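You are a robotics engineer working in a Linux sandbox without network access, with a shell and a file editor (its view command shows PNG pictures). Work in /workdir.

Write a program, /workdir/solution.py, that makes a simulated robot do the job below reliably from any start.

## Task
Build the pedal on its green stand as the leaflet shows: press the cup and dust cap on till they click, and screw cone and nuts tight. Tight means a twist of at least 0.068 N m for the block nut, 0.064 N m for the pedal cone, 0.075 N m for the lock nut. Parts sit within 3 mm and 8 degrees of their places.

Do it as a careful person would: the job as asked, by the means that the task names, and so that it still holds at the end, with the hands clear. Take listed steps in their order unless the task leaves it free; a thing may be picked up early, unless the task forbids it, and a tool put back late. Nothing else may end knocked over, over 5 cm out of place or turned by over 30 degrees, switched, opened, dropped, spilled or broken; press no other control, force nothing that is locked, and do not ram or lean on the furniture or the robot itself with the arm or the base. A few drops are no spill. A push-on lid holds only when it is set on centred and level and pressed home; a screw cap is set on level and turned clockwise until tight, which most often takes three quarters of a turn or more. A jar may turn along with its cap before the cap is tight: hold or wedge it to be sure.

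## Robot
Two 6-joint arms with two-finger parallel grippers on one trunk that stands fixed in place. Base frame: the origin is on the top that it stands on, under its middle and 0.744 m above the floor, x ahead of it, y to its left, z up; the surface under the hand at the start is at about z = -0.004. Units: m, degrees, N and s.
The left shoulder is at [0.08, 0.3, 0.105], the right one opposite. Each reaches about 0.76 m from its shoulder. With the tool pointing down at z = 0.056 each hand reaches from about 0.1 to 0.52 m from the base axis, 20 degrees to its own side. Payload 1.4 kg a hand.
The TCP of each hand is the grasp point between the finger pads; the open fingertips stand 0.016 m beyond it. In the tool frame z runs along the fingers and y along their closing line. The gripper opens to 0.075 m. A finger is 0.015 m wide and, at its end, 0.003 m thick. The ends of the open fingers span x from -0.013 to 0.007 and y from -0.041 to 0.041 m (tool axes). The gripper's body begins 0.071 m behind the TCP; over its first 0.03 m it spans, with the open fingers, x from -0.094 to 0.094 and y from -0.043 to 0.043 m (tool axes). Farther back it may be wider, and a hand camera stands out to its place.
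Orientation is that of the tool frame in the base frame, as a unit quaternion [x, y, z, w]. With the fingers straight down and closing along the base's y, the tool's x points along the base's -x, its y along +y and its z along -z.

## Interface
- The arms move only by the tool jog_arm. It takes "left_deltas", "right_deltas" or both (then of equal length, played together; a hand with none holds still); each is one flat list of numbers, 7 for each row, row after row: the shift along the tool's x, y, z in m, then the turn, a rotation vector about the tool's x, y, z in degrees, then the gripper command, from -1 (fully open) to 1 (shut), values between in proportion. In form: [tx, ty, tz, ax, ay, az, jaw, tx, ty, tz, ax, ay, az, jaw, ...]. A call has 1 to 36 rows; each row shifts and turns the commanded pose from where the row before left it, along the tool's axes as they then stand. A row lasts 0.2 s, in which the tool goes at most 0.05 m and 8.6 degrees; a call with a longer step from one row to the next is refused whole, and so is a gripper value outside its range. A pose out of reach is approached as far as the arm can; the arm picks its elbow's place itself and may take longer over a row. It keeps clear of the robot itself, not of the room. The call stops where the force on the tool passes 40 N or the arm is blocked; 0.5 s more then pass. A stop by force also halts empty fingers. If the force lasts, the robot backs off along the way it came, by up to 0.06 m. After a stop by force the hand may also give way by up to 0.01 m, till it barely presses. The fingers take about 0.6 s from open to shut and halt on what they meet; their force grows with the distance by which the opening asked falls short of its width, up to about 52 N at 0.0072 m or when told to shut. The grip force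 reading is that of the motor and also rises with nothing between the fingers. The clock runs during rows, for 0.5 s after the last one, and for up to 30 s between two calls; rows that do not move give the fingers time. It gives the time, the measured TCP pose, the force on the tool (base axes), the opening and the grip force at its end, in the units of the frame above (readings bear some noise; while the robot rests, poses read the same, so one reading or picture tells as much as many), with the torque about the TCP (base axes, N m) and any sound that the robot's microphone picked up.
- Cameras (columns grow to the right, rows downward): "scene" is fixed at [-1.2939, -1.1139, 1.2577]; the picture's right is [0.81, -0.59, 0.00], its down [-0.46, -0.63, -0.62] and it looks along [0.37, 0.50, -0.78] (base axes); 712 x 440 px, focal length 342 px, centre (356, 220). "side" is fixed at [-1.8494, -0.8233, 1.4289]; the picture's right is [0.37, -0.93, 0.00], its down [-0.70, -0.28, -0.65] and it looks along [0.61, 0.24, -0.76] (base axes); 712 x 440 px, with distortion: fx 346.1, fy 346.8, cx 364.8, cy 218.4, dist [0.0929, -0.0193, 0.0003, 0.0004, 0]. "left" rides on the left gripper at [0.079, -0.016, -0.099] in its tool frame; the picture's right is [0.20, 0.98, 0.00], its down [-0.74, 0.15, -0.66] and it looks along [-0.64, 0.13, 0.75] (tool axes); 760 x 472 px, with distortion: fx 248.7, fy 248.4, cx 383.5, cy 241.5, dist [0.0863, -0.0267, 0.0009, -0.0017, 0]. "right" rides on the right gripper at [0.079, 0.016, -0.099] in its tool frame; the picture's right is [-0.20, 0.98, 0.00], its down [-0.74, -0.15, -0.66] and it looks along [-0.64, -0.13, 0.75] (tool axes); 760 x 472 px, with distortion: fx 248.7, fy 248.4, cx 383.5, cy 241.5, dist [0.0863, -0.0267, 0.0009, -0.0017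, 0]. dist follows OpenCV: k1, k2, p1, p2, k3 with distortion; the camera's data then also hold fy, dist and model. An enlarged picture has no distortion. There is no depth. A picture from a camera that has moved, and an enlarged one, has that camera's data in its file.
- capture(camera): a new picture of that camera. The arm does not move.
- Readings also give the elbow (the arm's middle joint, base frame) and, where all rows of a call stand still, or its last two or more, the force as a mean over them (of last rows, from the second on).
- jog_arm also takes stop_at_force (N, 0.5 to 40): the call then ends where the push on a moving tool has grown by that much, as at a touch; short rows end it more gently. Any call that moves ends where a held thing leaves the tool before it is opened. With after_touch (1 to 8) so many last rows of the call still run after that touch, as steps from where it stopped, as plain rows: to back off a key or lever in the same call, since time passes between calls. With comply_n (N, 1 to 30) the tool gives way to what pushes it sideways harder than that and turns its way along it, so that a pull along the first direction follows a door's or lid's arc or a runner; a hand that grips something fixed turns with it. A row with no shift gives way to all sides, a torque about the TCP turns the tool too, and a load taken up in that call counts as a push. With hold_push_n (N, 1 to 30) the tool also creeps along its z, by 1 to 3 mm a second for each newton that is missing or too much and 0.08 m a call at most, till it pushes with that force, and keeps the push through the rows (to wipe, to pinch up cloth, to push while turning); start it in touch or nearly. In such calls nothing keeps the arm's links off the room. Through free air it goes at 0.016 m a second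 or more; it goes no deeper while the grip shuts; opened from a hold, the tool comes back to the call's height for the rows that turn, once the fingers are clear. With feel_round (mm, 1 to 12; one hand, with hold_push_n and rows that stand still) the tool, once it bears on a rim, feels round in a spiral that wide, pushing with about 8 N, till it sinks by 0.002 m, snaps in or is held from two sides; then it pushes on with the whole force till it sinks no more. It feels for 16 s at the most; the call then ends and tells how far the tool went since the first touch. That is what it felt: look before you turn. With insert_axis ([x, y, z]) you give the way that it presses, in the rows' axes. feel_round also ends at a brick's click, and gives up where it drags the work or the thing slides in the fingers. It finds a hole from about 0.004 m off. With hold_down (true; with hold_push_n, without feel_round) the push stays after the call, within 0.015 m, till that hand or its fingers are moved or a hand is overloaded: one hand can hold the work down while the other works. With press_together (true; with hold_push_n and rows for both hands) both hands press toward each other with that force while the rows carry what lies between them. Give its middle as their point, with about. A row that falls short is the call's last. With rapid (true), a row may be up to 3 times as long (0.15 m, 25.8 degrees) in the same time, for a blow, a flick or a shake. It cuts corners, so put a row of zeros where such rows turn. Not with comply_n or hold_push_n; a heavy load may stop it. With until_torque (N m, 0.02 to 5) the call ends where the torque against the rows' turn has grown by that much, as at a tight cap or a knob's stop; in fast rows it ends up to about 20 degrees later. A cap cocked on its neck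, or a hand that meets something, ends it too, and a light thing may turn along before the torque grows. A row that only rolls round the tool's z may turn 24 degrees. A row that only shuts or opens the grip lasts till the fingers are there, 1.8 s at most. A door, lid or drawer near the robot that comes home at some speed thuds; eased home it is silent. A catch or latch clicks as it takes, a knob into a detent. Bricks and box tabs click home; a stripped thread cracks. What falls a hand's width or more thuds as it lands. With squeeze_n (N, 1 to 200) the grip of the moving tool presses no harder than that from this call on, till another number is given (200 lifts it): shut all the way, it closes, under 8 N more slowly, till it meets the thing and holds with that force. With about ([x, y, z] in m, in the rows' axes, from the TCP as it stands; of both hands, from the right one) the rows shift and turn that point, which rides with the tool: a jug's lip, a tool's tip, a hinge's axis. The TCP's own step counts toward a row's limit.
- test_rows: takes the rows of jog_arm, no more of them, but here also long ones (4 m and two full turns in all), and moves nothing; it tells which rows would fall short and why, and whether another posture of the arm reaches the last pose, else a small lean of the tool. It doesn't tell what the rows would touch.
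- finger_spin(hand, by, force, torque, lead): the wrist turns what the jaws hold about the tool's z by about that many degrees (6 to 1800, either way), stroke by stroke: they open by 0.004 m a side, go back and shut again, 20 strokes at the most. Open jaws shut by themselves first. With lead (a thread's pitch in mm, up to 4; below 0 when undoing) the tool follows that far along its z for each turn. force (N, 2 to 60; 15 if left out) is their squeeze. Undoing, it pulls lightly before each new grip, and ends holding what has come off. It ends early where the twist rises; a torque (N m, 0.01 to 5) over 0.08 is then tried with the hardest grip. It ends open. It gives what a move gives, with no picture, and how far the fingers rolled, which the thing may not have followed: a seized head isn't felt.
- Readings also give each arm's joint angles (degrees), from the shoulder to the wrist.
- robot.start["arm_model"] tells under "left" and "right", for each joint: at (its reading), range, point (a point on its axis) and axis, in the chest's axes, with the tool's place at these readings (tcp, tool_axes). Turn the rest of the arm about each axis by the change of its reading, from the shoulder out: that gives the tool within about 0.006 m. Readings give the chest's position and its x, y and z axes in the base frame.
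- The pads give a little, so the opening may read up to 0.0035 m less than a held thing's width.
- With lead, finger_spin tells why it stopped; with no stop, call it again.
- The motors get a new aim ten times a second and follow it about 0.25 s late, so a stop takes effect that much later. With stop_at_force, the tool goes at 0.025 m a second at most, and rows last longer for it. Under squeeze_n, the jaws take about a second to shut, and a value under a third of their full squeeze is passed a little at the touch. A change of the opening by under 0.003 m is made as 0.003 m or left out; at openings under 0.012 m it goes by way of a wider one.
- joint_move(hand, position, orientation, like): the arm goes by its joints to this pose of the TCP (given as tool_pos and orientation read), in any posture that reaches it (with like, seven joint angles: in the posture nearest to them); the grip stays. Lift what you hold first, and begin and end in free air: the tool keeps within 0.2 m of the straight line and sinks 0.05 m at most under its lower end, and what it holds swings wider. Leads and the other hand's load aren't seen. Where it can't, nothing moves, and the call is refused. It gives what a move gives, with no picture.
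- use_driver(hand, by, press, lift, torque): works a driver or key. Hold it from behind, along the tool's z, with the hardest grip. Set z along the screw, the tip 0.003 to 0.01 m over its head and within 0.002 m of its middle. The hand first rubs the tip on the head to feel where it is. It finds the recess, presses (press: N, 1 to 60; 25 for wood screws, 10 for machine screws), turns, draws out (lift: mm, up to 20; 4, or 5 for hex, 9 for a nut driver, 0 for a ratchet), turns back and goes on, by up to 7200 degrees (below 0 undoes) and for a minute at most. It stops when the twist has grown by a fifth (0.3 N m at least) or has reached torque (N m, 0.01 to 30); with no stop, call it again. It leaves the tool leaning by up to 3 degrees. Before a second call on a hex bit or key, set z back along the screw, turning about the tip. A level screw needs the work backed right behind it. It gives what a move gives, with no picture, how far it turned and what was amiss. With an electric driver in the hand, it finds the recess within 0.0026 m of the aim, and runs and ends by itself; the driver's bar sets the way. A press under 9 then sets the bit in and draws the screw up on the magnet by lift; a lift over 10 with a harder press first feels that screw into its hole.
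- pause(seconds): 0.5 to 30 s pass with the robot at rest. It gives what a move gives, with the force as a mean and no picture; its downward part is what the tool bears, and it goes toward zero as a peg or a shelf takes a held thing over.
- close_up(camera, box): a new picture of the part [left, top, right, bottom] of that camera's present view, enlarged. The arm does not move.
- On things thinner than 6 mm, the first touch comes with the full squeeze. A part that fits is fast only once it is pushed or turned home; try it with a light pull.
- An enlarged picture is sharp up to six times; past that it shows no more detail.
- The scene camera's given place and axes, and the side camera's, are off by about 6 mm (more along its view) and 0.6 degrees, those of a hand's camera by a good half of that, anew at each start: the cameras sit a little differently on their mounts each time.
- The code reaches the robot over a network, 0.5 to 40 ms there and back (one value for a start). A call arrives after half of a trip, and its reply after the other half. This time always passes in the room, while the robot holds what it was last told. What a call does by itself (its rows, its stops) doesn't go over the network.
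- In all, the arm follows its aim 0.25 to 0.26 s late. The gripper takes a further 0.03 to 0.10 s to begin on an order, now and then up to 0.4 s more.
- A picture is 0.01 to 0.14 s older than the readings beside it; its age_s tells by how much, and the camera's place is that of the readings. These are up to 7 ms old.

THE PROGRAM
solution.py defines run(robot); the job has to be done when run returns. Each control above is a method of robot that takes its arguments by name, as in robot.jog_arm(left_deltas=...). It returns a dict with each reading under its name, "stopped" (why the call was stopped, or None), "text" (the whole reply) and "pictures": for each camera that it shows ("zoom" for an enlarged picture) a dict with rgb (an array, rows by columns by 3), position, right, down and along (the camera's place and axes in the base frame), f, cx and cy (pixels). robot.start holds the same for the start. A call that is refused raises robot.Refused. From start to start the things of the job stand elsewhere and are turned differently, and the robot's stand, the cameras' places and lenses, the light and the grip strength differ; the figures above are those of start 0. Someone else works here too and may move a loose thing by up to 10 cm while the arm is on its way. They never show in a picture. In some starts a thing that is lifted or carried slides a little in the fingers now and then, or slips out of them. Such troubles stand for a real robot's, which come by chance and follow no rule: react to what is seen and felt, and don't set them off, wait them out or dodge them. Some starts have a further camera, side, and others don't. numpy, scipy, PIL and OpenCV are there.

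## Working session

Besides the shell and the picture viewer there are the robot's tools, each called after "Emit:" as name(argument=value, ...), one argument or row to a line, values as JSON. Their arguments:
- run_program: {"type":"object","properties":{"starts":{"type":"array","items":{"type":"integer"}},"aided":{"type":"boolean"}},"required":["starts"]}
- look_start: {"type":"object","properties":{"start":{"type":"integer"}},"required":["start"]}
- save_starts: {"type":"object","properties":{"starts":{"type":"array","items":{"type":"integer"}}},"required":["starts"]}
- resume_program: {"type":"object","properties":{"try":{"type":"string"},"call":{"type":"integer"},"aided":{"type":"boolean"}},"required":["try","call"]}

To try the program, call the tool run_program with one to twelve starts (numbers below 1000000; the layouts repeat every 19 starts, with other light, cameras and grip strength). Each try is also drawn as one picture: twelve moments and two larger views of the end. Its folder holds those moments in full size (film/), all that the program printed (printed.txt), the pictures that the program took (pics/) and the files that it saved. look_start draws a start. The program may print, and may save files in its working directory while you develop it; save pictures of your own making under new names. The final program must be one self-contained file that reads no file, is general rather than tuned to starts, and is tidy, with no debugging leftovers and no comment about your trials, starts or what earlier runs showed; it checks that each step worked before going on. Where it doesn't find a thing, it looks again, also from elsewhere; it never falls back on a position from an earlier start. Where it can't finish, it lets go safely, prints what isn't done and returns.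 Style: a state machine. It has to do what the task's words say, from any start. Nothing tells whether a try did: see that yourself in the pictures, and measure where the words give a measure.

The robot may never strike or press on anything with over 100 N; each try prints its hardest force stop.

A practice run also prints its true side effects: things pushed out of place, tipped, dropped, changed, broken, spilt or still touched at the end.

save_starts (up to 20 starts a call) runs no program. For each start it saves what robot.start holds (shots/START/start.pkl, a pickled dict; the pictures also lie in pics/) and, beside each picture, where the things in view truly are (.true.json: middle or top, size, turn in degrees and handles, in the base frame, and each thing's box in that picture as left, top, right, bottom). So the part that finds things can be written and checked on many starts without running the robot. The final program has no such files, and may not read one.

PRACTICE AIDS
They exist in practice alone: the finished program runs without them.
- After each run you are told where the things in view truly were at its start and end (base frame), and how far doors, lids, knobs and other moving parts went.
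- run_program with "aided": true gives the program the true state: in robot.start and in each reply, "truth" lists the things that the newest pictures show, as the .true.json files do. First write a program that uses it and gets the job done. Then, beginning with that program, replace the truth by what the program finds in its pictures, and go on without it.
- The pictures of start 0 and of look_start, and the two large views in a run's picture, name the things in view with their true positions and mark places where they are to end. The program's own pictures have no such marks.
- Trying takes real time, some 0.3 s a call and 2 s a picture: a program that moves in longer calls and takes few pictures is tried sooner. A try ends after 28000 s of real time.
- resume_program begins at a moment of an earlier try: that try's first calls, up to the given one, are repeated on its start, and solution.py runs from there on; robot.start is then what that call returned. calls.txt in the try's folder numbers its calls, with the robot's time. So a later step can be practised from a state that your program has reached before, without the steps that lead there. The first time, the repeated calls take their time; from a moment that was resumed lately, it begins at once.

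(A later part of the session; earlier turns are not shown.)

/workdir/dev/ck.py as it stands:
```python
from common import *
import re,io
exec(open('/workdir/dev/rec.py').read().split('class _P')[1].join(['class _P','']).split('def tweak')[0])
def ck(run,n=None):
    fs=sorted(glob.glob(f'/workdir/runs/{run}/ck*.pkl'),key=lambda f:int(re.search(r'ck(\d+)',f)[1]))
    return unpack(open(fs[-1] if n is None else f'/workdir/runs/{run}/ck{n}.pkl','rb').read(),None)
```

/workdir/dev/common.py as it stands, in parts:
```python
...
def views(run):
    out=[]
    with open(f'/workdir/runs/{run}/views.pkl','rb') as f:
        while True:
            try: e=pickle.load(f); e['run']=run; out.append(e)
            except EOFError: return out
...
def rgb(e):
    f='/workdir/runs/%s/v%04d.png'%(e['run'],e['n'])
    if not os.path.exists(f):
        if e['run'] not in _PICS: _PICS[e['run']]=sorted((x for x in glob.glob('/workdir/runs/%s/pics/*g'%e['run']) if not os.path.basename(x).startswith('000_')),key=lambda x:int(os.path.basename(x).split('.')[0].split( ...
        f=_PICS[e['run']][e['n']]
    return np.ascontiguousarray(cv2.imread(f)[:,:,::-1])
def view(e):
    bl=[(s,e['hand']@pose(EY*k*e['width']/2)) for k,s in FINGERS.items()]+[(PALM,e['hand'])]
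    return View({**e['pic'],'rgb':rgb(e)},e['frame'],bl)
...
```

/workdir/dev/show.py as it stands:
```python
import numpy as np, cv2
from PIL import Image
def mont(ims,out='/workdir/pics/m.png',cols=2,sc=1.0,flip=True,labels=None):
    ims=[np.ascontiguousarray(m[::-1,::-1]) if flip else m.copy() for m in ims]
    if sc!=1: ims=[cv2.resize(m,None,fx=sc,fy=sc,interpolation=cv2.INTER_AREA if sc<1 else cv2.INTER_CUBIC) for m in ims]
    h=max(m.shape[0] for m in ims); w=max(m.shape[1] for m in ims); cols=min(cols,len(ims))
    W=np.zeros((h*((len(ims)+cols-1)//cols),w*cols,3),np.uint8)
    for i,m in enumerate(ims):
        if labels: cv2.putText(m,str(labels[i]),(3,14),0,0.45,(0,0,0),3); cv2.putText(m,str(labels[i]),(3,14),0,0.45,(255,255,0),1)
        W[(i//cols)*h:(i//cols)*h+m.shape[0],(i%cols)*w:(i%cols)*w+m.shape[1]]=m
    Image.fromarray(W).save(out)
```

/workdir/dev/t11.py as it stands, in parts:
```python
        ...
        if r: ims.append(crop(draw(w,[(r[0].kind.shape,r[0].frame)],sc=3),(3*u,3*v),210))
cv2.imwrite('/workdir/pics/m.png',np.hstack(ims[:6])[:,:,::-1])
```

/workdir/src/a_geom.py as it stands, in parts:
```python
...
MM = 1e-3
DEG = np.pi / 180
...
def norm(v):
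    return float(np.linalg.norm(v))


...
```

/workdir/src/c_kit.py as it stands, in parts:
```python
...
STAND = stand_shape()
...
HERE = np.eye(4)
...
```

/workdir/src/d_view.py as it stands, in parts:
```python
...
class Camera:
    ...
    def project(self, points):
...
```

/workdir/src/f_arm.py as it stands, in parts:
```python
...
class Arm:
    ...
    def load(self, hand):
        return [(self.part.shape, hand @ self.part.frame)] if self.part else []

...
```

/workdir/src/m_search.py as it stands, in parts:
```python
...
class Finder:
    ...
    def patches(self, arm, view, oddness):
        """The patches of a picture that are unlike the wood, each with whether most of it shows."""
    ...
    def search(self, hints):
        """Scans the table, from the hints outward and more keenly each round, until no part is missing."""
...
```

```bash
cd /workdir/dev; cat > q3.py <<'E'
from ck import *
V={e['n']:e for e in views('024_start22')}; P=np.array([223,165,1])*MM; out=[]
j=ck('024_start22',sorted(int(re.search(r'ck(\d+)',f)[1]) for f in glob.glob('/workdir/runs/024_start22/ck*.pkl'))[1]); c=j.cell; F=j.finder
for n in (144,55,107):
    e=V[n]; v=view(e); v.blockers+=c.furniture+[(STAND,HERE)]; im=v.rgb.copy(); arm=c.arms[e['side']=='right']
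    for p,w in F.patches(arm,v,4.3):
        cv2.drawContours(im,cv2.findContours(p.astype(np.uint8),0,1)[0],-1,(0,255,0) if w else (255,0,0),1)
    x,y=v.project(P[None])[0].round().astype(int); out.append(cv2.resize(im[y-70:y+70,x-70:x+70][::-1,::-1],None,fx=2.4,fy=2.4))
cv2.imwrite('/workdir/pics/m.png',np.hstack(out)[...,::-1])
E
PYTHONPATH=.:$PYTHONPATH python3 q3.py
```

```text
(no output)
```

View /workdir/pics/m.png

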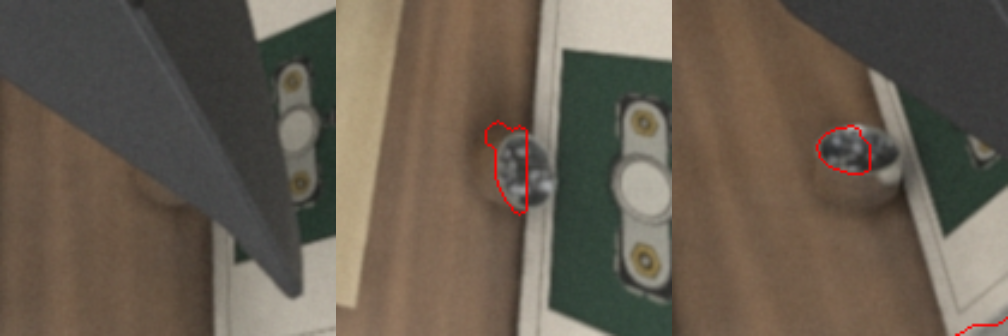

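```bash
cd /workdir/dev; cat > fv.py <<'E'
"""fv.py GLOB: finder verdicts against truth"""
import sys,re,pickle,glob,numpy as np
key={'dust cap':'cap','cup':'cup','tread block':'tread','barrel':'barrel','block nut':'block nut','lock nut':'lock','cone':'cone','washer':'washer','ball cage':'cage','end plate':'plate'}
T,Fa=[],[]
for d in sorted(glob.glob('/workdir/runs/'+sys.argv[1])):
    f=open(d+'/views.pkl','rb'); V={}; S=None
    try:
        while 1:
            e=pickle.load(f); S=next((t for t in e['truth'] or [] if t['name']=='pedal stand'),S); e['S']=S; V[e['n']]=e
    except EOFError: pass
    for l in open(d+'/log.txt'):
        m=re.match(r"  patch (\d+) \[(.*?)\] \['([a-z ]+)(\d+) (\S+) \(m(\S+) e(\S+) f(\S+)",l)
        if not m: continue
        e=V[int(m[1])]; S=e['S']; y=np.radians(S['yaw']); R=np.array([[np.cos(y),np.sin(y),0],[-np.sin(y),np.cos(y),0],[0,0,1]]); o=np.array([*S['centre'][:2],S['foot_top_z'][0]])
        p=np.array(m[2].split(),float)
        ok=any(key[m[3]] in t['name'] and np.linalg.norm((R@(np.array(t['centre'])-o)*1e3-p)[:2])<45 for t in e['truth'] or [])
        (T if ok else Fa).append((float(m[5]),f"{d.split('start')[1]}/{m[1]} {m[3][-5:]}{m[4]} {m[5]} m{m[6][1:]} e{m[7]} f{m[8]}"))
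print('TRUE',len(T),[s for _,s in sorted(T)[:22]]); print('FALSE',len(Fa),[s for _,s in sorted(Fa)[::-1][:16]])
E
python3 fv.py '024*'
```

```text
TRUE 66 ['22/70 block90 1.10 m.65 e1.00 f0.02', '24/41 arrel90 1.13 m.41 e1.00 f0.60', '28/562 t cap90 1.30 m.77 e1.00 f0.29', '25/52 block90 1.32 m.49 e1.00 f0.98', '37/41 t cap0 1.32 m.59 e1.00 f0.45', '25/41 t cap0 1.33 m.70 e1.00 f0.08', '28/44 t cap90 1.37 m.58 e1.00 f0.86', '33/55 t cap90 1.38 m.58 e1.00 f0.86', '26/571 t cap90 1.41 m.60 e1.00 f0.91', '34/57 t cap90 1.43 m.62 e1.00 f0.90', '37/40 cup0 1.44 m.56 e1.00 f0.95', '51/78 cup0 1.45 m.57 e1.00 f0.94', '19/64 t cap90 1.47 m.69 e0.99 f0.83', '26/63 t cap90 1.47 m.67 e1.00 f0.85', '22/118 cup0 1.48 m.58 e1.00 f1.00', '25/39 cup0 1.48 m.58 e1.00 f0.98', '28/40 cup0 1.48 m.59 e1.00 f0.97', '22/53 cup0 1.51 m.61 e1.00 f1.00', '26/40 cup0 1.51 m.61 e1.00 f0.98', '30/504 k nut0 1.51 m.71 e1.00 f1.00', '20/42 t cap0 1.52 m.79 e1.00 f0.42', '19/52 cup0 1.53 m.63 e1.00 f0.99']
FALSE 153 ['22/158 block90 1.67 m.94 e1.00 f0.96', '22/97 t cap90 1.23 m.62 e1.00 f0.24', '22/148 t cap90 1.21 m.62 e1.00 f0.18', '22/182 t cap90 1.17 m.59 e1.00 f0.14', '51/55 arrel90 1.15 m.53 e1.00 f0.60', '28/622 k nut0 1.14 m.49 e1.00 f0.50', '22/68 t cap90 1.14 m.83 e1.00 f0.25', '28/634 asher0 1.12 m.41 e1.00 f0.39', '25/53 arrel90 1.12 m.50 e1.00 f0.60', '22/63 arrel0 1.12 m.44 e1.00 f0.60', '28/633 asher0 1.11 m.34 e1.00 f0.57', '28/591 asher0 1.11 m.44 e1.00 f0.25', '22/89 block90 1.11 m.62 e0.59 f1.00', '22/169 block90 1.11 m.47 e0.86 f0.97', '28/571 t cap90 1.10 m.74 e0.86 f1.00', '28/558 t cap90 1.10 m.68 e0.47 f1.00']
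```

```bash
cd /workdir/dev; ./st 024_start25 | tail -4 | cut -c1-900; ./st 024_start19 | grep -n "cannot" | cut -c1-600; ./st 024_start37 | grep -E "^cup" | cut -c1-900;  ./st 024_start28 | tail -1 | cut -c1-600; ./st 024_start30 | tail -4 | cut -c1-500
```

```text
block nut  pick49 put_o34 check0 fix347 [823 1116s 2552w 166c p238]
block nut  pick38 put_o55 check0 fix13 <the left arm cannot reach p263> recov5 check0 fix522 [1237 1749s 4150w 212c p318]
cup  pick52 put_o66 check0 fix!snap 64 [1403 1931s 4471w 241c p363]
 pick26 <the ball cage has moved p365> recov8 pick54 put_o33 <the left arm cannot reach p382> recov18 put_o14 <the ball cage has slid in the fingers p385> recov5 put_o0 regri0 <the ball cage cannot be regripped p385> recov10 put_o0 regri0 <the ball cage cannot be regripped p385> recov25 put_o0 regri0 <the ball cage cannot be regripped p386> recov12 put_o0 regri0 <the ball cage cannot be regripped p386> recov10 put_o0 regri0 <the ball cage cannot be regripped p386> recov12 put_o0 regri0 <the ball cage cannot be regripped p387> recov11 put_o0 regri0 <the ball cage cannot be regripped p387> finis [1542 2188s 4891w 325c p387]
6:block nut  pick53 put_o12 <the left arm cannot reach p201> recov4 put_o0 regri!test_rows he arm would meet the robot's body; short by 0.008 m an 19 <the left arm cannot reach p204> recov19 put_o20 <the left arm cannot reach p211> recov5 put_o12 <the block nut has slid in the fingers p212> recov3 put_o41 check0 fix275 <the fingers are not on the block nut p258> recov32 check0 fix!left 79 <the fingers are not on the block nut p273> recov6 check0 fix190 [1135 1519s 3557w 194c p301]
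cup  pick44 put_o!left 47 <the right arm was stopped: stopped in row 3 (right hand): the held thing le p306> recov5 put_o11 <the cup has slid in the fingers p307> recov19 put_o!left 68 <the right arm was stopped: stopped in row 3 (right hand): the held thing le p331> recov7 find0 check0 fix55 <the cup has not gone home p341> recov5 check0 fix!snap 41 [1395 1885s 4790w 222c p348]
 pick52 put_o!thud 35 check13 <the washer is not on the pedal p442> recov5 find815 pick0 <no arm can take the washer p637> recov43 pick0 <no arm can take the washer p639> recov23 pick0 <no arm can take the washer p639> recov23 pick0 <no arm can take the washer p639> recov30 <the left arm has fallen short p639> recov4 pick0 <no arm can take the washer p639> recov21 pick0 <no arm can take the washer p639> recov32 pick0 <no arm can take the washer p641> recov20 pick0 <no arm can take the washer p641> finis28 <END p641> [2260 3530s 6717w 634c p641]
washer  pick!left 51 <the left arm was stopped: stopped in row 7 (left hand): the held thing left p502> recov7 find10 pick53 <the fingers missed the washer p511> recov17 pick49 put_o51 check0 [2227 3042s 7241w 353c p541]
lock nut  pick18 <the lock nut is not where it was p543> recov4 find7 pick35 put_o45 check0 fix329 [2496 3480s 8350w 392c p594]
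dust cap  pick44 put_o0 regri55 put_o59 check0 fix34 <the fingers are not on the dust cap p635> recov5 check0 fix!snap 41 [2687 3718s 8791w 444c p642]
 finis14 <END p642> [2697 3732s 8803w 444c p642]
```

```bash
cd /workdir/dev; python3 tr.py 024_start25 370 385 cage | cut -c1-170 | head -24; python3 tr.py 024_start19 199 212 "block nut" | cut -c1-200 | grep -v "== [RD]"; cat > q4.py <<'E'
from common import *
np.set_printoptions(precision=0,suppress=True)
V={e['n']:e for e in views(sys.argv[1])}
for n in sys.argv[2:]: e=V[int(n)]; print(n,e['side'],e['angles']/DEG,e['hand'][:3,3]/MM,'lean %.0f'%np.degrees(np.arccos(-e['hand'][2,2])))
E
export PYTHONPATH=.:$PYTHONPATH; python3 q4.py 024_start25 371 374 378 380 381 261 262; python3 q4.py 024_start19 199 200 202 203 209 210 211
```

```text
 370l:.56
 grasp left [-0.43 -0.19 0.94 1.37 0.43 0.12] width 0.0164 0.0176 14.2
 371l:.52
 hold True 0.0164 [4.85 0.09 16.01] [-0.59 -0.02 -0.81]
[1460 2019s 4564w 256c p372] == PUT_ON ball cage
 372l:.48
 hold True 0.0164 [5.01 0.37 16.26] [-0.6 -0.07 -0.79]
 373l:.47 374r:.30 374r?:.43 at [1.8 1.0 184.3] lean [3.0 -0.2] yaw 33.7  T(4 2 foot 183 tilt 1 yaw 25)
 375l:.47 377r:.34 377r?:.42 at [2.2 4.4 170.1] lean [1.7 -1.0] yaw 33.7  T(3 4 foot 170 tilt 3 yaw 24)
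 378l:.46 379r:.31 379r?:.43 at [1.5 2.8 172.6] lean [1.8 -0.9] yaw 34.3  T(3 2 foot 172 tilt 3 yaw 25)
 380l:.47 381r:.33 381r?:.61 at [3.2 8.0 174.7] lean [-23.5 -41.4] yaw 11.1  T(2 1 foot 168 tilt 4 yaw 25)
[1487 2052s 4636w 265c p382] SETBACK PUT_ON Setback('the left arm cannot reach')
[1487 2052s 4636w 265c p382] == RECOVER ball cage
 sight 382 right 0.6 [0. 2.4 0.2 0.1 -0. 1.] T(-159 -122 foot 309 tilt 6 yaw 40)
 stand moved 0.6 [0.0 -0.6 0. 0. 0. -0.9]
 sight 383 right 0.6 [-0.4 -0.1 -0.1 0. -0.1 -0.1] T(-159 -122 foot 309 tilt 6 yaw 40)
 stand moved 0.6 [0.1 -0.0 0. 0. 0. 0.1]
[1499 2070s 4670w 268c p384] == DECIDE ball cage
[1499 2070s 4670w 268c p384] == PUT_ON ball cage
 384l:.32 384l?:.65
 hold True 0.0164 [-0.75 -9.77 17.02] [0.26 0.29 -0.92]
[1504 2084s 4694w 269c p385] SETBACK PUT_ON Setback('the ball cage has slid in the fingers')
[1504 2084s 4694w 269c p385] == RECOVER ball cage
[1508 2089s 4700w 269c p385] == DECIDE ball cage
 199l:.81 200r:.48 200r?:.76 at [-27.1 3.2 171.9] lean [9.3 -31.1] yaw -37.7  T(-27 2 foot 173 tilt 1 yaw -44)
[649 814s 1409w 136c p201] SETBACK PUT_ON Setback('the left arm cannot reach')
[653 818s 1415w 136c p201] == PUT_ON block nut
 203l:.30 203l?:.86
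 hold True 0.0091 [5.57 0.04 16.01] [-0.57 -0.02 -0.82]
 !! test_rows he arm would meet the robot's body; short by 0.008 m and 2.0 degrees; no clear posture reaches the last pose from here; it does with the tool turned by [-24.0, 3.0, -17.0] degrees about 
[664 837s 1448w 142c p204] SETBACK REGRIP Setback('the left arm cannot reach')
 sight 204 right 0.6 [0.3 2.3 -1.1 0.1 0.2 -0.5] T(-31 -158 foot 290 tilt 2 yaw -39)
 stand moved 0.6 [0.1 -3. 0. 0. 0. 0.4]
 sight 205 right 0.6 [-0.7 -0.7 -0.6 0. -0.3 -0.] T(-31 -158 foot 290 tilt 2 yaw -39)
 stand moved 0.6 [0.4 0.6 0. 0. 0. 0.0]
[675 856s 1478w 145c p206] == PUT_ON block nut
 206l:.87
 hold True 0.0091 [5.2 0.13 16.52] [-0.57 -0.01 -0.82]
 207l:.82 208r:.41 208r?:.41 at [-28.7 -1.8 166.6] lean [-0.8 0.1] yaw -44.8  T(-29 -4 foot 168 tilt 1 yaw -44)
 209l:.87 210r:.52 210r?:.79 at [-26.7 10.0 158.5] lean [0.6 -35.9] yaw -38.0  T(-26 4 foot 157 tilt 2 yaw -43)
[690 876s 1513w 148c p211] SETBACK PUT_ON Setback('the left arm cannot reach')
[694 881s 1520w 148c p211] == PUT_ON block nut
 211l:.20 211l?:.89
 hold True 0.0091 [4.87 0.23 17.04] [-0.57 -0.01 -0.82]
[699 893s 1537w 149c p212] SETBACK PUT_ON Setback('the block nut has slid in the fingers')
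[702 896s 1542w 149c p212] == PUT_ON block nut
 212l:.89
 hold True 0.0091 [5. 0.19 16.82] [-0.57 -0.02 -0.82]
371 left [47. 43. 46. 61. 84. -8.] [165.  41. 144.] lean 37
374 right [ 54. -12. 113.  31. 123.  26.] [120. -37. 184.] lean 54
378 left [34.  7. 88. 55. 87.  3.] [ -3.  -4. 189.] lean 37
380 left [33.  6. 89. 53. 87.  3.] [ -3.  -5. 186.] lean 37
381 right [ 54. -12. 113.  31. 123.  26.] [119. -37. 185.] lean 55
261 right [ 24.  -2. 108.  28.  49. -61.] [122.  35. 184.] lean 59
262 left [37. 29. 50. 85. 90.  2.] [ 24.  -3. 202.] lean 22
199 left [28. -1. 94. 52. 91.  6.] [-25.  -3. 189.] lean 35
200 right [ 32.  15.  70.  50.  48. -44.] [ 34.  88. 264.] lean 58Traceback (most recent call last):
  File "/workdir/dev/q4.py", line 4, in <module>
    for n in sys.argv[2:]: e=V[int(n)]; print(n,e['side'],e['angles']/DEG,e['hand'][:3,3]/MM,'lean %.0f'%np.degrees(np.arccos(-e['hand'][2,2])))
                             ~^^^^^^^^
KeyError: 202
```

```bash
cd /workdir; sed -n '/^class Fit/,$p' src/d_view.py; cd dev;  python3 tr.py 024_start28 424 440 washer | cut -c1-150; python3 tr.py 024_start37 290 308 cup | cut -c1-150 | grep -v "== [RD]"
```

```text
class Fit:
    """A pose found in pictures: score is the share of its count edge points that show, info what they tell of it."""
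    frame: np.ndarray
    score: float = 0.0
    info: np.ndarray = None
    count: int = 1
    expected: np.ndarray = None
    doubt: np.ndarray = None
    surprise: float = 0.0

    @property
    def merit(self):
        return self.score - self.surprise / min(self.count, 120)


def fit_edges(views, bodies, frame, covariance, expected=None, reaches=(8, 5, 3, 2)):
    """Moves the bodies' frame until their outline lies on the pictures' edges; covariance is that of expected."""
    expected = frame if expected is None else expected
    prior = np.linalg.inv(covariance + 1e-14 * np.eye(6))
    info, hits = None, []
    for reach in reaches:
        back = inverse(frame)
        outlines = [(view, *view.outline(placed(bodies, frame))) for view in views]
        outlines = [(view, p, t) for view, p, t in outlines if len(p) >= 6]
        if not outlines:
            return Fit(frame)
        per_mm = np.mean([view.focal[0] * MM / norm(p.mean(axis=0) - view.eye) for view, p, _ in outlines])
        outlines = [(view, apply(back, p), t @ frame[:3, :3]) for view, p, t in outlines]
        noise = np.hypot(0.5, 0.09 * per_mm)
        reach = max(reach, 3 * noise)
        for _ in range(2):
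            rows, offsets, clears = [], [], []
            for view, own_points, own_tangents in outlines:
                points = apply(frame, own_points)
                pixels, normals = view.trace(points, own_tangents @ frame[:3, :3].T)
                offset, clear = view.nearest_edges(pixels, normals, reach, 0.3 * per_mm)
                pull = np.stack([((view.project(points + 1e-5 * axis) - pixels) * normals).sum(axis=1) * 1e5
                                 for axis in np.eye(3)], axis=1)
                rows.append(np.c_[pull, np.cross(points - frame[:3, 3], pull)])
                offsets.append(offset)
                clears.append(clear)
            rows, offset, clear = np.vstack(rows), np.concatenate(offsets), np.concatenate(clears)
            drift, step = difference(frame, expected), np.zeros(6)
            trust = min(0.5, 35 / len(offset)) / noise ** 2
            for width in (reach, 0.7 * reach, 0.5 * reach):
                weight = trust * clear ** 2 / (1 + ((offset - rows @ step) / width) ** 2) ** 2
                info = rows.T @ (rows * weight[:, None])
                step = np.linalg.solve(info + prior, rows.T @ (weight * offset) - prior @ drift)
            hits = clear * np.exp(-0.5 * ((offset - rows @ step) / (1 + noise)) ** 2)
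            frame = nudged(frame, step)
    drift = difference(frame, expected)
    return Fit(frame, float(np.mean(hits)), info, len(hits), expected, covariance, float(drift @ prior @ drift))


def swung(view, frame, anchor, shift):
    """The frame turned about the camera so that the point anchor shows shift pixels farther on."""
    before, after = unit(anchor - view.eye), view.rays(view.project(anchor) + shift)[0]
    axis = np.cross(before, after)
    return turned(frame, unit(axis) * np.arcsin(min(1.0, norm(axis))), view.eye)
 424r:.64 at [-3.2 2.4 173.1] lean [-0.5 0.0] yaw 1.4  T(-3 2 foot 172 tilt 1 yaw -11)
 426r:.57 425l:.63 at [-0.0 0.0 166.6] lean [-1.6 1.5] yaw -2.8  T(0 0 foot 166 tilt 3 yaw -12)
 428r:.54 427l:.66 at [-0.9 0.3 167.0] lean [-1.5 1.4] yaw -2.9  T(-1 -0 foot 166 tilt 3 yaw -12)
 entering
 430r:.57 429l:.75 at [-0.5 -0.0 165.7] lean [-1.6 1.8] yaw -3.2  T(0 0 foot 165 tilt 3 yaw -12)
 entering
 432r:.62 431l:.50 431l?:.69 at [1.9 -2.5 145.4] lean [-6.6 5.5] yaw 4.2  T(0 0 foot 159 tilt 3 yaw -11)
 entering
 434r:.32 434r?:.58 433l:.61 at [2.3 -0.6 144.9] lean [-9.1 3.0] yaw 5.7  T(-3 3 foot 172 tilt 1 yaw -11)
 entered True
 436r:.33 436r?:.65 435l:.85 435l?:.66 at [0.6 -4.7 147.2] lean [0.3 3.8] yaw 30.3  T(-6 1 foot 179 tilt 3 yaw -11)
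 !! 1766 jog_arm {'heard': 'thud'}
[1767 2473s 5473w 313c p437] == CHECK washer
 released
 437l:.76 438r:.64 at [-1.1 0.2 145.0] lean [1.2 -0.7] yaw 30.2  T(-13 33 foot 20 tilt 180 yaw 57)
 439l:.56 at [-0.9 1.5 146.6] lean [-2.5 -1.3] yaw 30.3  T(-13 33 foot 20 tilt 180 yaw 57)
 440l:.53 at [-0.6 0.9 145.4] lean [0.0 0.1] yaw 30.3  T(-13 33 foot 20 tilt 180 yaw 57)
 290r:.59
 grasp right [0.26 0.37 0.39 -0.37 -0.26 0.28] width 0.0245 0.0222 15.2
 291r:.61
 hold True 0.0245 [11.09 -0.22 24.27] [-0.58 0. -0.82]
[1156 1627s 4216w 185c p292] == PUT_ON cup
 292r:.56
 hold True 0.0245 [11.02 -0.29 24.25] [-0.57 0. -0.82]
 294r:.53 293l:.42 293l?:.45 at [1.0 1.2 189.9] lean [0.7 -0.1] yaw 0.4  T(1 1 foot 190 tilt 1 yaw 3)
 297r:.55 295l:.43 295l?:.51 at [-3.6 2.6 175.0] lean [0.6 0.3] yaw -1.0  T(-3 2 foot 175 tilt 1 yaw 2)
 299r:.51 298l:.47 at [-0.0 -1.2 165.9] lean [-0.2 0.7] yaw -1.9  T(0 -2 foot 166 tilt 0 yaw 2)
 301r:.52 300l:.50 at [-0.5 -0.0 166.3] lean [-0.3 0.3] yaw -1.4  T(-1 -0 foot 166 tilt 1 yaw 2)
 303r:.51 302l:.51 at [-0.3 0.2 166.3] lean [-0.5 0.1] yaw -1.1  T(0 0 foot 166 tilt 1 yaw 3)
 entering
 305r:.50 304l:.44 at [1.5 -0.9 162.6] lean [-0.3 0.5] yaw -1.1  T(1 -1 foot 161 tilt 3 yaw 3)
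 entered True
 !! 1203 jog_arm {'stopped': 'stopped in row 3 (right hand): the held thing left the tool; the commanded pose is now the measured one'}
[1203 1674s 4305w 194c p306] SETBACK PUT_ON Setback('the right arm was stopped: stopped in row 3 (right hand): the held thing left the tool; the comma
[1207 1679s 4324w 194c p306] == PUT_ON cup
 306r:.52
 hold True 0.0185 [16.86 -0.44 23.72] [-0.6 0.01 -0.8]
[1214 1690s 4340w 195c p307] SETBACK PUT_ON Setback('the cup has slid in the fingers')
 sight 307 left 0.5 [-2.6 0.3 0.5 0.1 -0.1 0.2] T(248 -64 foot 266 tilt 4 yaw -32)
 stand moved 0.5 [2.6 -0.5 0. 0. 0. -0.1]
 sight 308 left 0.5 [1.2 -0.4 -0.2 -0.3 -0.3 0.] T(248 -64 foot 266 tilt 4 yaw -32)
 stand moved 0.5 [-1.5 0.7 0. 0. 0. -0.0]
```

```bash
cd /workdir/dev; python3 - <<'E'
import glob,re,collections,subprocess,numpy as np
W=collections.defaultdict(list)
for d in glob.glob('/workdir/runs/02[1-4]_*'):
    for l in open(d+'/log.txt'):
        m=re.search(r'grasp .* width (\S+) (\S+) (\S+)',l)
        if m: W[round(float(m[2])*1e3,1)].append(round(float(m[1])*1e3,1))
for k in sorted(W): w=sorted(W[k]); print(k,len(w),w[:4],np.median(w),w[-5:])
E
cat > rf.py <<'E'
"""rf.py GLOB: accepted re-finds, and how far the estimate was from the truth after them"""
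import sys,re,pickle,glob,numpy as np,collections
key={'dust cap':'cap','cup':'cup','tread block':'tread','barrel':'barrel','block nut':'block nut','lock nut':'lock','cone':'cone','washer':'washer','ball cage':'cage','end plate':'plate'}
O=collections.defaultdict(list)
for d in sorted(glob.glob('/workdir/runs/'+sys.argv[1])):
    f=open(d+'/views.pkl','rb'); V={}; S=None
    try:
        while 1:
            e=pickle.load(f); S=next((t for t in e['truth'] or [] if t['name']=='pedal stand'),S); e['S']=S; V[e['n']]=e
    except EOFError: pass
    ev=[];own=0
    for l in open(d+'/log.txt'):
        m=re.search(r'== (\w+) (.*)',l)
        if m: kind=m[2]; ev=[]
        m=re.match(r'  grasp (\w+)',l)
        if m: holder=m[1]
        m=re.match(r'   (part |slid\?) (\d+) (\w+) (\S+)/(\d+) (?:\[(.*)\])?',l)
        if m:
            n=int(m[2])
            if m[1]=='part ': poor=float(m[4]); own=poor if m[3]==globals().get('holder') else own
            elif float(m[4])>poor+.1 and (m[3]==holder or float(m[4])>max(poor+.17,.57)): ev.append((m[3]==holder,poor,float(m[4]),np.linalg.norm(np.array(m[6].split(),float)),own))
        m=re.match(r'  at \[(.*?)\] lean \[(.*?)\]',l)
        if m and ev:
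            e=V[n]; S=e['S']; y=np.radians(S['yaw']); R=np.array([[np.cos(y),np.sin(y),0],[-np.sin(y),np.cos(y),0],[0,0,1]]); o=np.array([*S['centre'][:2],S['foot_top_z'][0]]); p=np.array(m[1].split(),float)
            T=[(np.linalg.norm(np.r_[(R@(np.array(t['centre'])-o))[:2],t['foot_top_z'][0]-o[2]]*1e3-p),t.get('tilt',0)) for t in e['truth'] if key[kind] in t['name']]
            if T:
                err,tilt=min(T); dl=abs(np.linalg.norm(np.array(m[2].split(),float))-min(tilt,180-tilt))
                for o_,a,b,j,ow in ev: O[kind,'own' if o_ else 'watch'].append(f"{d.split('start')[1]}/{n} {'' if o_ else 'o%d '%(ow*100)}{a*100:.0f}>{b*100:.0f} j{j:.0f} e{err:.0f}/{dl:.0f}")
            ev=[]
        if l.startswith('  hold'): ev=[]
for k in sorted(O): print(k,len(O[k]),'; '.join(O[k][:9]))
E
python3 rf.py '024*'; sed -n '/^def best_fit/,/^$/p' ../src/d_view.py ../src/g_find.py; grep -n -A22 "^def best_fit" ../src/*.py | tail -14 | cut -d- -f3-
```

```text
('ball cage', 'watch') 2 25/381 o47 33>61 j2 e10/44; 30/421 o50 37>61 j4 e4/24
('block nut', 'own') 3 25/247 22>90 j4 e5/8; 26/281 30>68 j4 e4/21; 26/308 12>94 j2 e7/0
('block nut', 'watch') 16 19/200 o81 48>76 j3 e2/32; 19/210 o87 52>79 j2 e6/34; 20/301 o86 49>67 j1 e1/0; 24/248 o85 61>79 j1 e4/33; 25/194 o84 69>96 j1 e1/1; 25/198 o85 66>99 j1 e1/2; 25/245 o86 48>71 j2 e8/44; 26/194 o89 47>70 j2 e1/1; 26/196 o88 49>79 j1 e1/1
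('cup', 'own') 1 26/374 28>63 j4 e3/0
('cup', 'watch') 1 26/376 o47 38>65 j3 e2/2
('end plate', 'own') 1 22/290 56>84 j1 e3/1
('end plate', 'watch') 1 22/288 o84 48>71 j2 e2/4
('tread block', 'own') 5 22/276 40>83 j3 e1/1; 26/121 54>89 j9 e3/1; 28/100 60>72 j2 e0/1; 34/142 53>75 j5 e12/1; 37/118 58>76 j3 e1/0
('tread block', 'watch') 5 22/264 o89 20>84 j13 e4/1; 24/102 o66 26>83 j5 e5/2; 24/104 o66 37>86 j2 e1/1; 26/97 o70 51>84 j5 e3/0; 34/104 o76 30>67 j9 e2/0
('washer', 'own') 2 28/433 32>58 j12 e28/9; 28/435 33>65 j10 e33/1
('washer', 'watch') 2 24/426 o70 32>64 j3 e1/1; 28/431 o62 50>69 j15 e14/6
def best_fit(view, bodies, guesses, reach, doubt, tries=3, middle=None):
    """Slides each guessed frame over the picture by up to reach pixels, and fits the likeliest places."""
    middle = bodies[0][0].middle if middle is None else middle
    pixels = max(shape.radius for shape, _ in bodies) * view.focal[0] / norm(apply(guesses[0], middle) - view.eye)
    cell = int(np.clip(round(pixels / 35), 2, 4))
    places = [(score, guess, swung(view, guess, apply(guess, middle), shift)) for guess in guesses
              for score, shift in view.slide(placed(bodies, guess), reach, cell, tries)]
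    places.sort(key=lambda place: -place[0])
    fits = [fit_edges([view], bodies, frame, doubt(guess), guess, (2.5 * cell, 2 * cell, 4, 3, 2))
            for _, guess, frame in places[:tries]]
    best = max(fits, key=lambda fit: fit.merit, default=Fit(guesses[0]))
    if best.score == 0:
        return best
    loosened = fit_edges([view], bodies, best.frame, doubt(best.expected), best.expected, (7 * cell, 4 * cell, 2 * cell, 4, 2))
    return max(best, loosened, key=lambda fit: fit.merit)

            for _, guess, frame in places[:tries]]
    best = max(fits, key=lambda fit: fit.merit, default=Fit(guesses[0]))
    if best.score == 0:
        return best
    loosened = fit_edges([view], bodies, best.frame, doubt(best.expected), best.expected, (7 * cell, 4 * cell, 2 * cell, 4, 2))
    return max(best, loosened, key=lambda fit: fit.merit)


def find_stand(view):
    """The best fit of the stand to the greenest patches of a picture whose camera is placed in the base frame."""
    green = cv2.medianBlur(view.tone[..., 2] - 0.3 * view.tone[..., 1], 5)
    usual, most = np.percentile(green, [80, 99.9])
    best = Fit(HERE)
    for share in (0.5, 0.7, 0.3):Traceback (most recent call last):
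  File "<stdin>", line 4, in <module>
FileNotFoundError: [Errno 2] No such file or directory: '/workdir/runs/023_start31/log.txt'
```

```bash
cd /workdir/dev; python3 - <<'E'
import glob,re,collections,subprocess,numpy as np
W=collections.defaultdict(list)
for d in glob.glob('/workdir/runs/02[1-4]_*/log.txt'):
    for l in open(d):
        m=re.search(r'grasp .* width (\S+) (\S+) (\S+)',l)
        if m: W[round(float(m[2])*1e3,1)].append(round(float(m[1])*1e3,1))
for k in sorted(W): w=sorted(W[k]); print(k,len(w),w[:4],np.median(w),w[-5:])
E
./sc 024_start20 | grep -vE "== (DEC|PICK|PUT|CHECK|NEXT|FIND|SET)" | cut -c1-130 | sed -E 's/^\[[^]]*\]//' | awk '{ if (length($0)<45) printf "%s; ",$0; else print "\n" $0}' | sed -E 's/ \| [-0-9]+ w/ w/g' | head -70; grep -c . ../runs/024_start20/calls.txt; ./st 024_start20 | cut -c1-150
```

```text
10.0 22 [9.0, 9.0, 9.0, 9.1] 9.3 [9.4, 9.5, 9.5, 9.5, 9.5]
12.0 7 [11.3, 11.3, 11.4, 11.4] 11.4 [11.4, 11.4, 11.5, 11.6, 11.8]
14.0 8 [13.3, 13.3, 13.4, 13.4] 13.45 [13.4, 13.5, 13.5, 13.5, 13.6]
16.0 10 [0.0, 12.2, 14.4, 14.7] 14.75 [14.8, 14.9, 15.0, 15.0, 15.0]
17.5 12 [16.4, 16.5, 16.6, 16.7] 16.75 [16.8, 16.8, 16.8, 16.8, 17.0]
17.6 9 [16.3, 16.3, 16.4, 16.4] 16.4 [16.4, 16.6, 16.8, 17.0, 17.1]
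18.4 18 [17.1, 17.2, 17.2, 17.2] 17.3 [17.5, 17.5, 17.5, 17.5, 17.5]
22.2 10 [0.0, 23.4, 23.8, 23.8] 24.15 [24.2, 24.3, 24.5, 24.5, 25.0]
23.0 16 [21.8, 21.8, 22.0, 22.0] 22.1 [22.2, 22.3, 22.6, 23.0, 23.7]
26.0 7 [24.7, 24.7, 24.8, 24.8] 24.8 [24.8, 24.8, 24.8, 24.9, 24.9]
27.6 9 [26.4, 26.4, 26.5, 26.6] 26.6 [26.6, 26.6, 26.6, 26.8, 26.9]
;  == REGRIP end plate;  == FIX block nut; 
  turning left lean 14.000000000000027 179.42885350140855 119.99999999999999

z142.9 y-43 w9.9 g16 : 9.5/14/6 9.5/14/13 9.5/13/12 9.5/14/10 9.5/14/10 9.5/14/11
z142.5 y-29 w9.7 g10 : 9.7/10/7; z142.1 y-28 w9.7 g11 : 9.7/11/10; z141.8 y-27 w9.7 g10 : 9.7/10/11; z141.5 y-27 w9.2 g28 : 9.2/29/12; z141.2 y-29 w9.5 g12 : 9.7/12/9; z140.9 y-28 w9.7 g12 : 9.7/12/8; z141.0 y-28 w9.7 g11 : 9.7/11/7; 
z140.8 y-28 w9.2 g30 : 9.2/30/8 9.2/30/15 9.2/31/10 9.2/31/6 9.2/31/13 9.2/31/8
z140.6 y-27 w9.5 g15 : 9.5/15/10; z140.3 y-27 w9.7 g7 : 9.7/6/10; z140.0 y-27 w9.2 g28 : 9.2/27/10; z139.8 y-29 w9.7 g12 : 9.7/12/14; z139.4 y-28 w17.2 g12 :;  == RECOVER block nut;  == FIX block nut; 
  turning left lean 21.0 184.4490644825164 155.0

z139.5 y-28 w9.2 g21 : 9.2/21/6 9.2/21/12 9.2/21/10 9.2/21/8 9.2/22/10 9.2/21/10 9.2/21/9 9.2/22/10
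z139.5 y-58 w10.7 g14 : 10.7/14/11; z139.1 y-95 w9.7 g10 : 9.7/11/11; z138.9 y-119 w10.7 g10 : 10.7/10/11; 
z137.6 y-151 w9.2 g23 : 9.2/23/17 9.5/24/23

z138.1 y-126 w9.2 g28 : 9.2/28/19 9.9/30/21
 == FIX block nut; 
  turning left lean 21.0 174.48781709009674 155.0

z142.6 y-43 w9.9 g11 : 9.7/10/7 9.7/10/5 9.7/10/11 9.7/10/11 9.7/9/14 9.7/9/12 9.7/10/11 9.7/10/11
z142.3 y-70 w10.7 g10 : 10.7/10/9; z142.0 y-105 w9.7 g9 : 9.7/9/8; z141.6 y-131 w10.5 g16 : 10.5/15/11; z141.3 y-110 w10.5 g10 : 9.9/6/10; z141.0 y-130 w10.7 g10 : 10.9/10/12; z140.6 y-165 w9.7 g9 : 9.7/9/11; z140.3 y168 w10.9 g7 : 10.9/7/6; z139.9 y138 w9.5 g16 : 9.5/16/13; z139.6 y108 w10.5 g16 : 10.5/16/7; z139.2 y132 w10.3 g9 : 9.2/27/11; 
z138.9 y112 w9.2 g29 : 9.2/30/11 9.2/29/7 9.2/29/10 9.2/30/11 9.2/29/10 9.2/30/8

z138.7 y111 w9.2 g28 : 9.2/27/5 9.2/28/11 9.2/27/10 9.2/27/9 9.2/28/9 9.2/27/8

z138.5 y112 w9.2 g29 : 9.2/29/8 9.2/28/7 9.2/28/13 9.2/29/13 9.2/29/8 9.2/28/12

z138.2 y112 w9.2 g27 : 9.2/27/12 9.2/27/12 9.2/27/10 9.2/27/5 9.2/27/10 9.2/27/8

z137.6 y112 w9.2 g29 : 9.0/30/14 9.2/29/20 9.5/30/26
z137.9 y117 w9.0 g29 : 9.7/32/27;  == FIX cup; 
  pressing left lean 11.999999999999986 105.0
  !! 1396 jog_arm {'heard': 'snap'};  == FIX cone; 
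  turning left lean 21.0 170.17215421265618 140.0

z150.2 y13 w16.4 g7 : 16.4/8/11 16.2/7/12 16.2/7/10 15.5/12/11 15.5/12/8 15.5/12/13 15.5/12/10
z149.8 y4 w15.5 g11 : 15.5/12/13; z149.4 y-15 w15.8 g12 : 15.5/11/13; z148.9 y-34 w15.5 g11 : 13.7/9/14; z148.5 y-59 w15.3 g10 : 13.4/11/7; z148.2 y-59 w15.3 g10 : 13.7/11/11; z147.8 y-59 w15.3 g10 : 15.1/9/10; z147.4 y-74 w15.5 g9 : 15.5/10/13; z147.1 y-94 w13.7 g13 : 13.4/13/12; z146.7 y-119 w15.1 g11 : 13.4/13/13; z146.3 y-120 w15.3 g11 : 13.4/13/9; z145.9 y-119 w15.1 g12 : 13.4/13/12; z145.7 y-119 w15.1 g11 : 13.4/13/14; 
z145.3 y-118 w13.2 g25 : 13.2/23/6 13.2/23/10 13.2/24/16 13.2/24/12 13.2/23/12 13.2/23/9

z145.0 y-119 w13.2 g24 : 13.2/24/11 13.2/23/15 13.2/23/8 13.2/23/10 13.2/23/12 13.2/23/10

z144.6 y-118 w13.2 g23 : 13.2/23/14 13.2/24/12 13.2/23/12 13.2/23/14 13.2/24/13 13.2/23/10

z144.3 y-118 w13.2 g24 : 13.2/23/10 13.2/23/11 13.2/24/10 13.2/23/13 13.2/24/20 14.3/29/33
z144.1 y-105 w13.7 g23 : 14.3/26/34;  == FIX lock nut; 
  turning left lean 21.0 165.15855795235555 124.99999999999999

z161.9 y0 w12.6 g13 : 11.8/8/11 11.8/8/13 11.8/8/10 11.8/7/12 11.8/7/12 11.8/7/9
z161.4 y11 w11.5 g16 : 11.3/16/11; z161.0 y10 w11.5 g19 : 11.5/19/14; z160.6 y10 w11.3 g17 : 11.3/17/11; z160.2 y10 w11.3 g18 : 11.3/17/10; z159.8 y11 w11.3 g18 : 11.3/18/8; z159.5 y9 w11.3 g18 : 11.3/18/10; z159.2 y10 w11.5 g19 : 11.3/18/14; z158.8 y10 w11.3 g18 : 11.3/18/9; z158.5 y9 w11.3 g18 : 11.3/18/10; z158.1 y9 w11.3 g18 : 11.3/18/13; z157.8 y9 w11.3 g17 : 11.3/17/14; z157.5 y10 w11.3 g18 : 11.3/18/10; 
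z157.1 y9 w11.3 g22 : 11.3/23/12 11.3/23/9 11.3/23/10 11.3/23/12 11.3/23/10 11.3/23/9

z156.9 y11 w11.3 g23 : 11.3/23/12 11.3/22/10 11.3/22/12 11.3/22/13 11.3/23/13 11.3/23/10

z156.6 y10 w11.3 g23 : 11.3/23/8 11.3/22/14 11.3/22/9 11.3/23/12 11.3/24/12 11.3/23/9

z156.3 y10 w11.3 g22 : 11.3/22/11 11.3/23/12 11.3/23/10 11.3/23/12 11.3/23/11 11.3/22/13

z156.0 y10 w11.3 g22 : 11.3/22/12 11.3/23/11 11.3/22/11 11.3/22/10 11.3/22/9 11.3/22/19
z155.7 y12 w11.3 g22 : 11.3/23/23; z155.8 y-1 w11.3 g22 : 12.6/29/26;  == FIX dust cap; 
  pressing left lean 19.999999999999993 105.0
  !! 2373 jog_arm {'heard': 'snap'};  == FINISH ; 2389
# 024_start20
barrel  set_u154 find64 pick49 put_o92 check3 [296 362s 568w 63c p105]
tread block  pick39 put_o67 check0 [398 468s 774w 80c p136]
tread block  pick52 put_o89 check3 [550 612s 1104w 97c p184]
end plate  pick46 put_o0 regri64 put_o79 check1 [721 802s 1458w 130c p234]
block nut  pick42 put_o33 check0 fix212 <the fingers are not on the block nut p276> recov6 check0 fix129 [994 1224s 2752w 162c p292]
block nut  pick40 put_o72 check0 fix318 [1274 1654s 3850w 196c p354]
cup  pick42 put_o53 check0 fix!snap 45 [1402 1794s 4111w 221c p393]
ball cage  pick45 put_o40 check11 [1486 1890s 4252w 239c p416]
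cone  pick32 put_o60 check3 fix343 [1778 2328s 5243w 269c p478]
washer  pick33 put_o62 check0 [1875 2423s 5454w 289c p515]
lock nut  pick45 put_o30 check0 fix339 [2138 2837s 6447w 319c p567]
dust cap  pick51 put_o113 check3 fix!snap 48 [2379 3052s 6879w 342c p637]
 finis15 <END p637> [2389 3067s 6892w 343c p637]
```

```bash
cd /workdir/dev; grep -h -A1 -E "push 4 " ../runs/024*/log.txt | grep "push 4 " | awk '{printf "%s ",$(NF-1)}'; echo; for s in 20 37 30; do grep -E "push|snap" ../runs/024_start$s/log.txt | sed -E 's/ +/ /g; s/\[ /[/g; s/ None//; s/(\.[0-9])[0-9]( |\])/\1\2/g; s/ push //' | awk '/^4 /{printf "\n"} {printf "%s | ",$0}' | sed -E 's/\] \[[^]]*\]/]/g' | cut -c1-420; done; echo; python3 tr.py 024_start30 630 636 cap | cut -c1-150 | head; python3 ov.py 024_start37 290 291 304 305 -s0.6 -c4 >/dev/null
```

```text
0.021 0.0 0.0206 0.0 0.0207 0.0207 0.0003 0.0241 0.0236 0.0 0.024 0.0205 0.0 0.024 0.021 0.0 

4 [0.3 -0.2 -0.4] 0.0206 | 8 [0.2 -0.3 -1.2] 0.0206 | 12 [0.1 -0.5 -1.8] 0.0206 | 16 [-0.0 -0.5 -2.4] 0.0206 | 20 [0.5 -0.6 -3.2] 0.0206 |  !! 1396 jog_arm {'heard': 'snap'} | 24 [0.3 -0.6 -4.6] 0.0206 | 
4 [0.6 -0.3 -0.5] 0.0 | 8 [0.7 -0.7 -1.4] 0.0 | 12 [0.8 -2.2 -2.8] 0.0 |  !! 2373 jog_arm {'heard': 'snap'} | 16 [0.7 -1.4 -4.1 ] 0.0 | 

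4 [0.0 -0.0 -0.5] 0.024 | 8 [-0.1 -0.2 -1.2] 0.024 | 12 [-0.0 -0.6 -2.2] 0.024 | 16 [0.3 -0.6 -3.1] 0.024 | 20 [0.4 -0.8 -4.3] 0.0243 | 24 [1.1 -1.4 -7.2 ] 0.0245 | 28 [2.1 -2.5 -10. ] 0.0243 | 32 [1.9 -2.7 -14.3] 0.0243 | 36 [2.1 -2.6 -14.9] 0.0243 | 40 [2.0 -3.2 -16. ] 0.0243 | 44 [1.4 -3.9 -16.5] 0.0243 | 48 [1.6 -3.7 -17.5] 0.0243 | 52 [1.4 -4.5 -17.9] 0.0243 | 
4 [0.3 0.2 -0.7] 0.021 | 8 [0.1 -0.2 -1.8] 0.021 | 12 [-0.0 -0.7 -2.6] 0.021 | 16 [0.2 -0.7 -3.4] 0.021 | 20 [0.5 -1.0 -4.2] 0.021 |  !! 1389 jog_arm {'heard': 'snap'} | 24 [0.9 -1.9 -6.2] 0.021 | 
4 [0.6 -0.5 -0.7] 0.0 | 8 [0.7 -1. -1.6] 0.0 | 12 [0.6 -1.3 -2.6] 0.0 | 16 [2.0 -1.6 -4.2] 0.0 |  !! 2435 jog_arm {'heard': 'snap'} | 20 [1.5 -1.3 -5.4] 0.0 | 

4 [-0.4 -0.0 -0.3] 0.0205 | 8 [0.0 -0.3 -0.8] 0.0205 | 12 [-0.4 -0.4 -1.4] 0.0205 | 16 [-0.8 -0.5 -1.7] 0.0205 |  !! 1642 jog_arm {'heard': 'snap'} | 20 [-0.9 -0.5 -3.2 ] 0.0205 | 
4 [2.0 -0.4 -0.4] 0.0 | 8 [2.2 -0.6 -0.8] 0.0 | 12 [2.1 -0.9 -1.6 ] 0.0 | 16 [2.1 -0.9 -1.9] 0.0 |  !! 2681 jog_arm {'heard': 'snap'} | 20 [1.9 -1.3 -3.2] 0.0 | 

[2613 3638s 8646w 436c p630] == FIX dust cap
 pressing left lean 19.9 90.0
 630l:.79 at [-0.0 0.0 142.8] lean [-0.1 0.3] yaw -27.2  T(1 0 foot 143 tilt 0 yaw 11)
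 631l:.76 at [0.0 0.0 142.9] lean [-0.0 0.2] yaw -34.5  T(1 0 foot 143 tilt 0 yaw 11)
 632l:.78 at [0.0 0.0 142.9] lean [-0. 0.2] yaw -41.6  T(1 0 foot 143 tilt 0 yaw 11)
 633l:.78 at [0.0 0.0 142.9] lean [0.0 0.3] yaw -45.3  T(1 0 foot 143 tilt 0 yaw 11)
 634l:.81 at [0.0 0.0 143.0] lean [-0.0 0.2] yaw -45.3  T(1 0 foot 143 tilt 0 yaw 11)
[2643 3672s 8682w 439c p635] SETBACK FIX Setback('the fingers are not on the dust cap')
[2643 3672s 8682w 439c p635] == RECOVER dust cap
[2648 3677s 8686w 439c p635] == DECIDE dust cap
```

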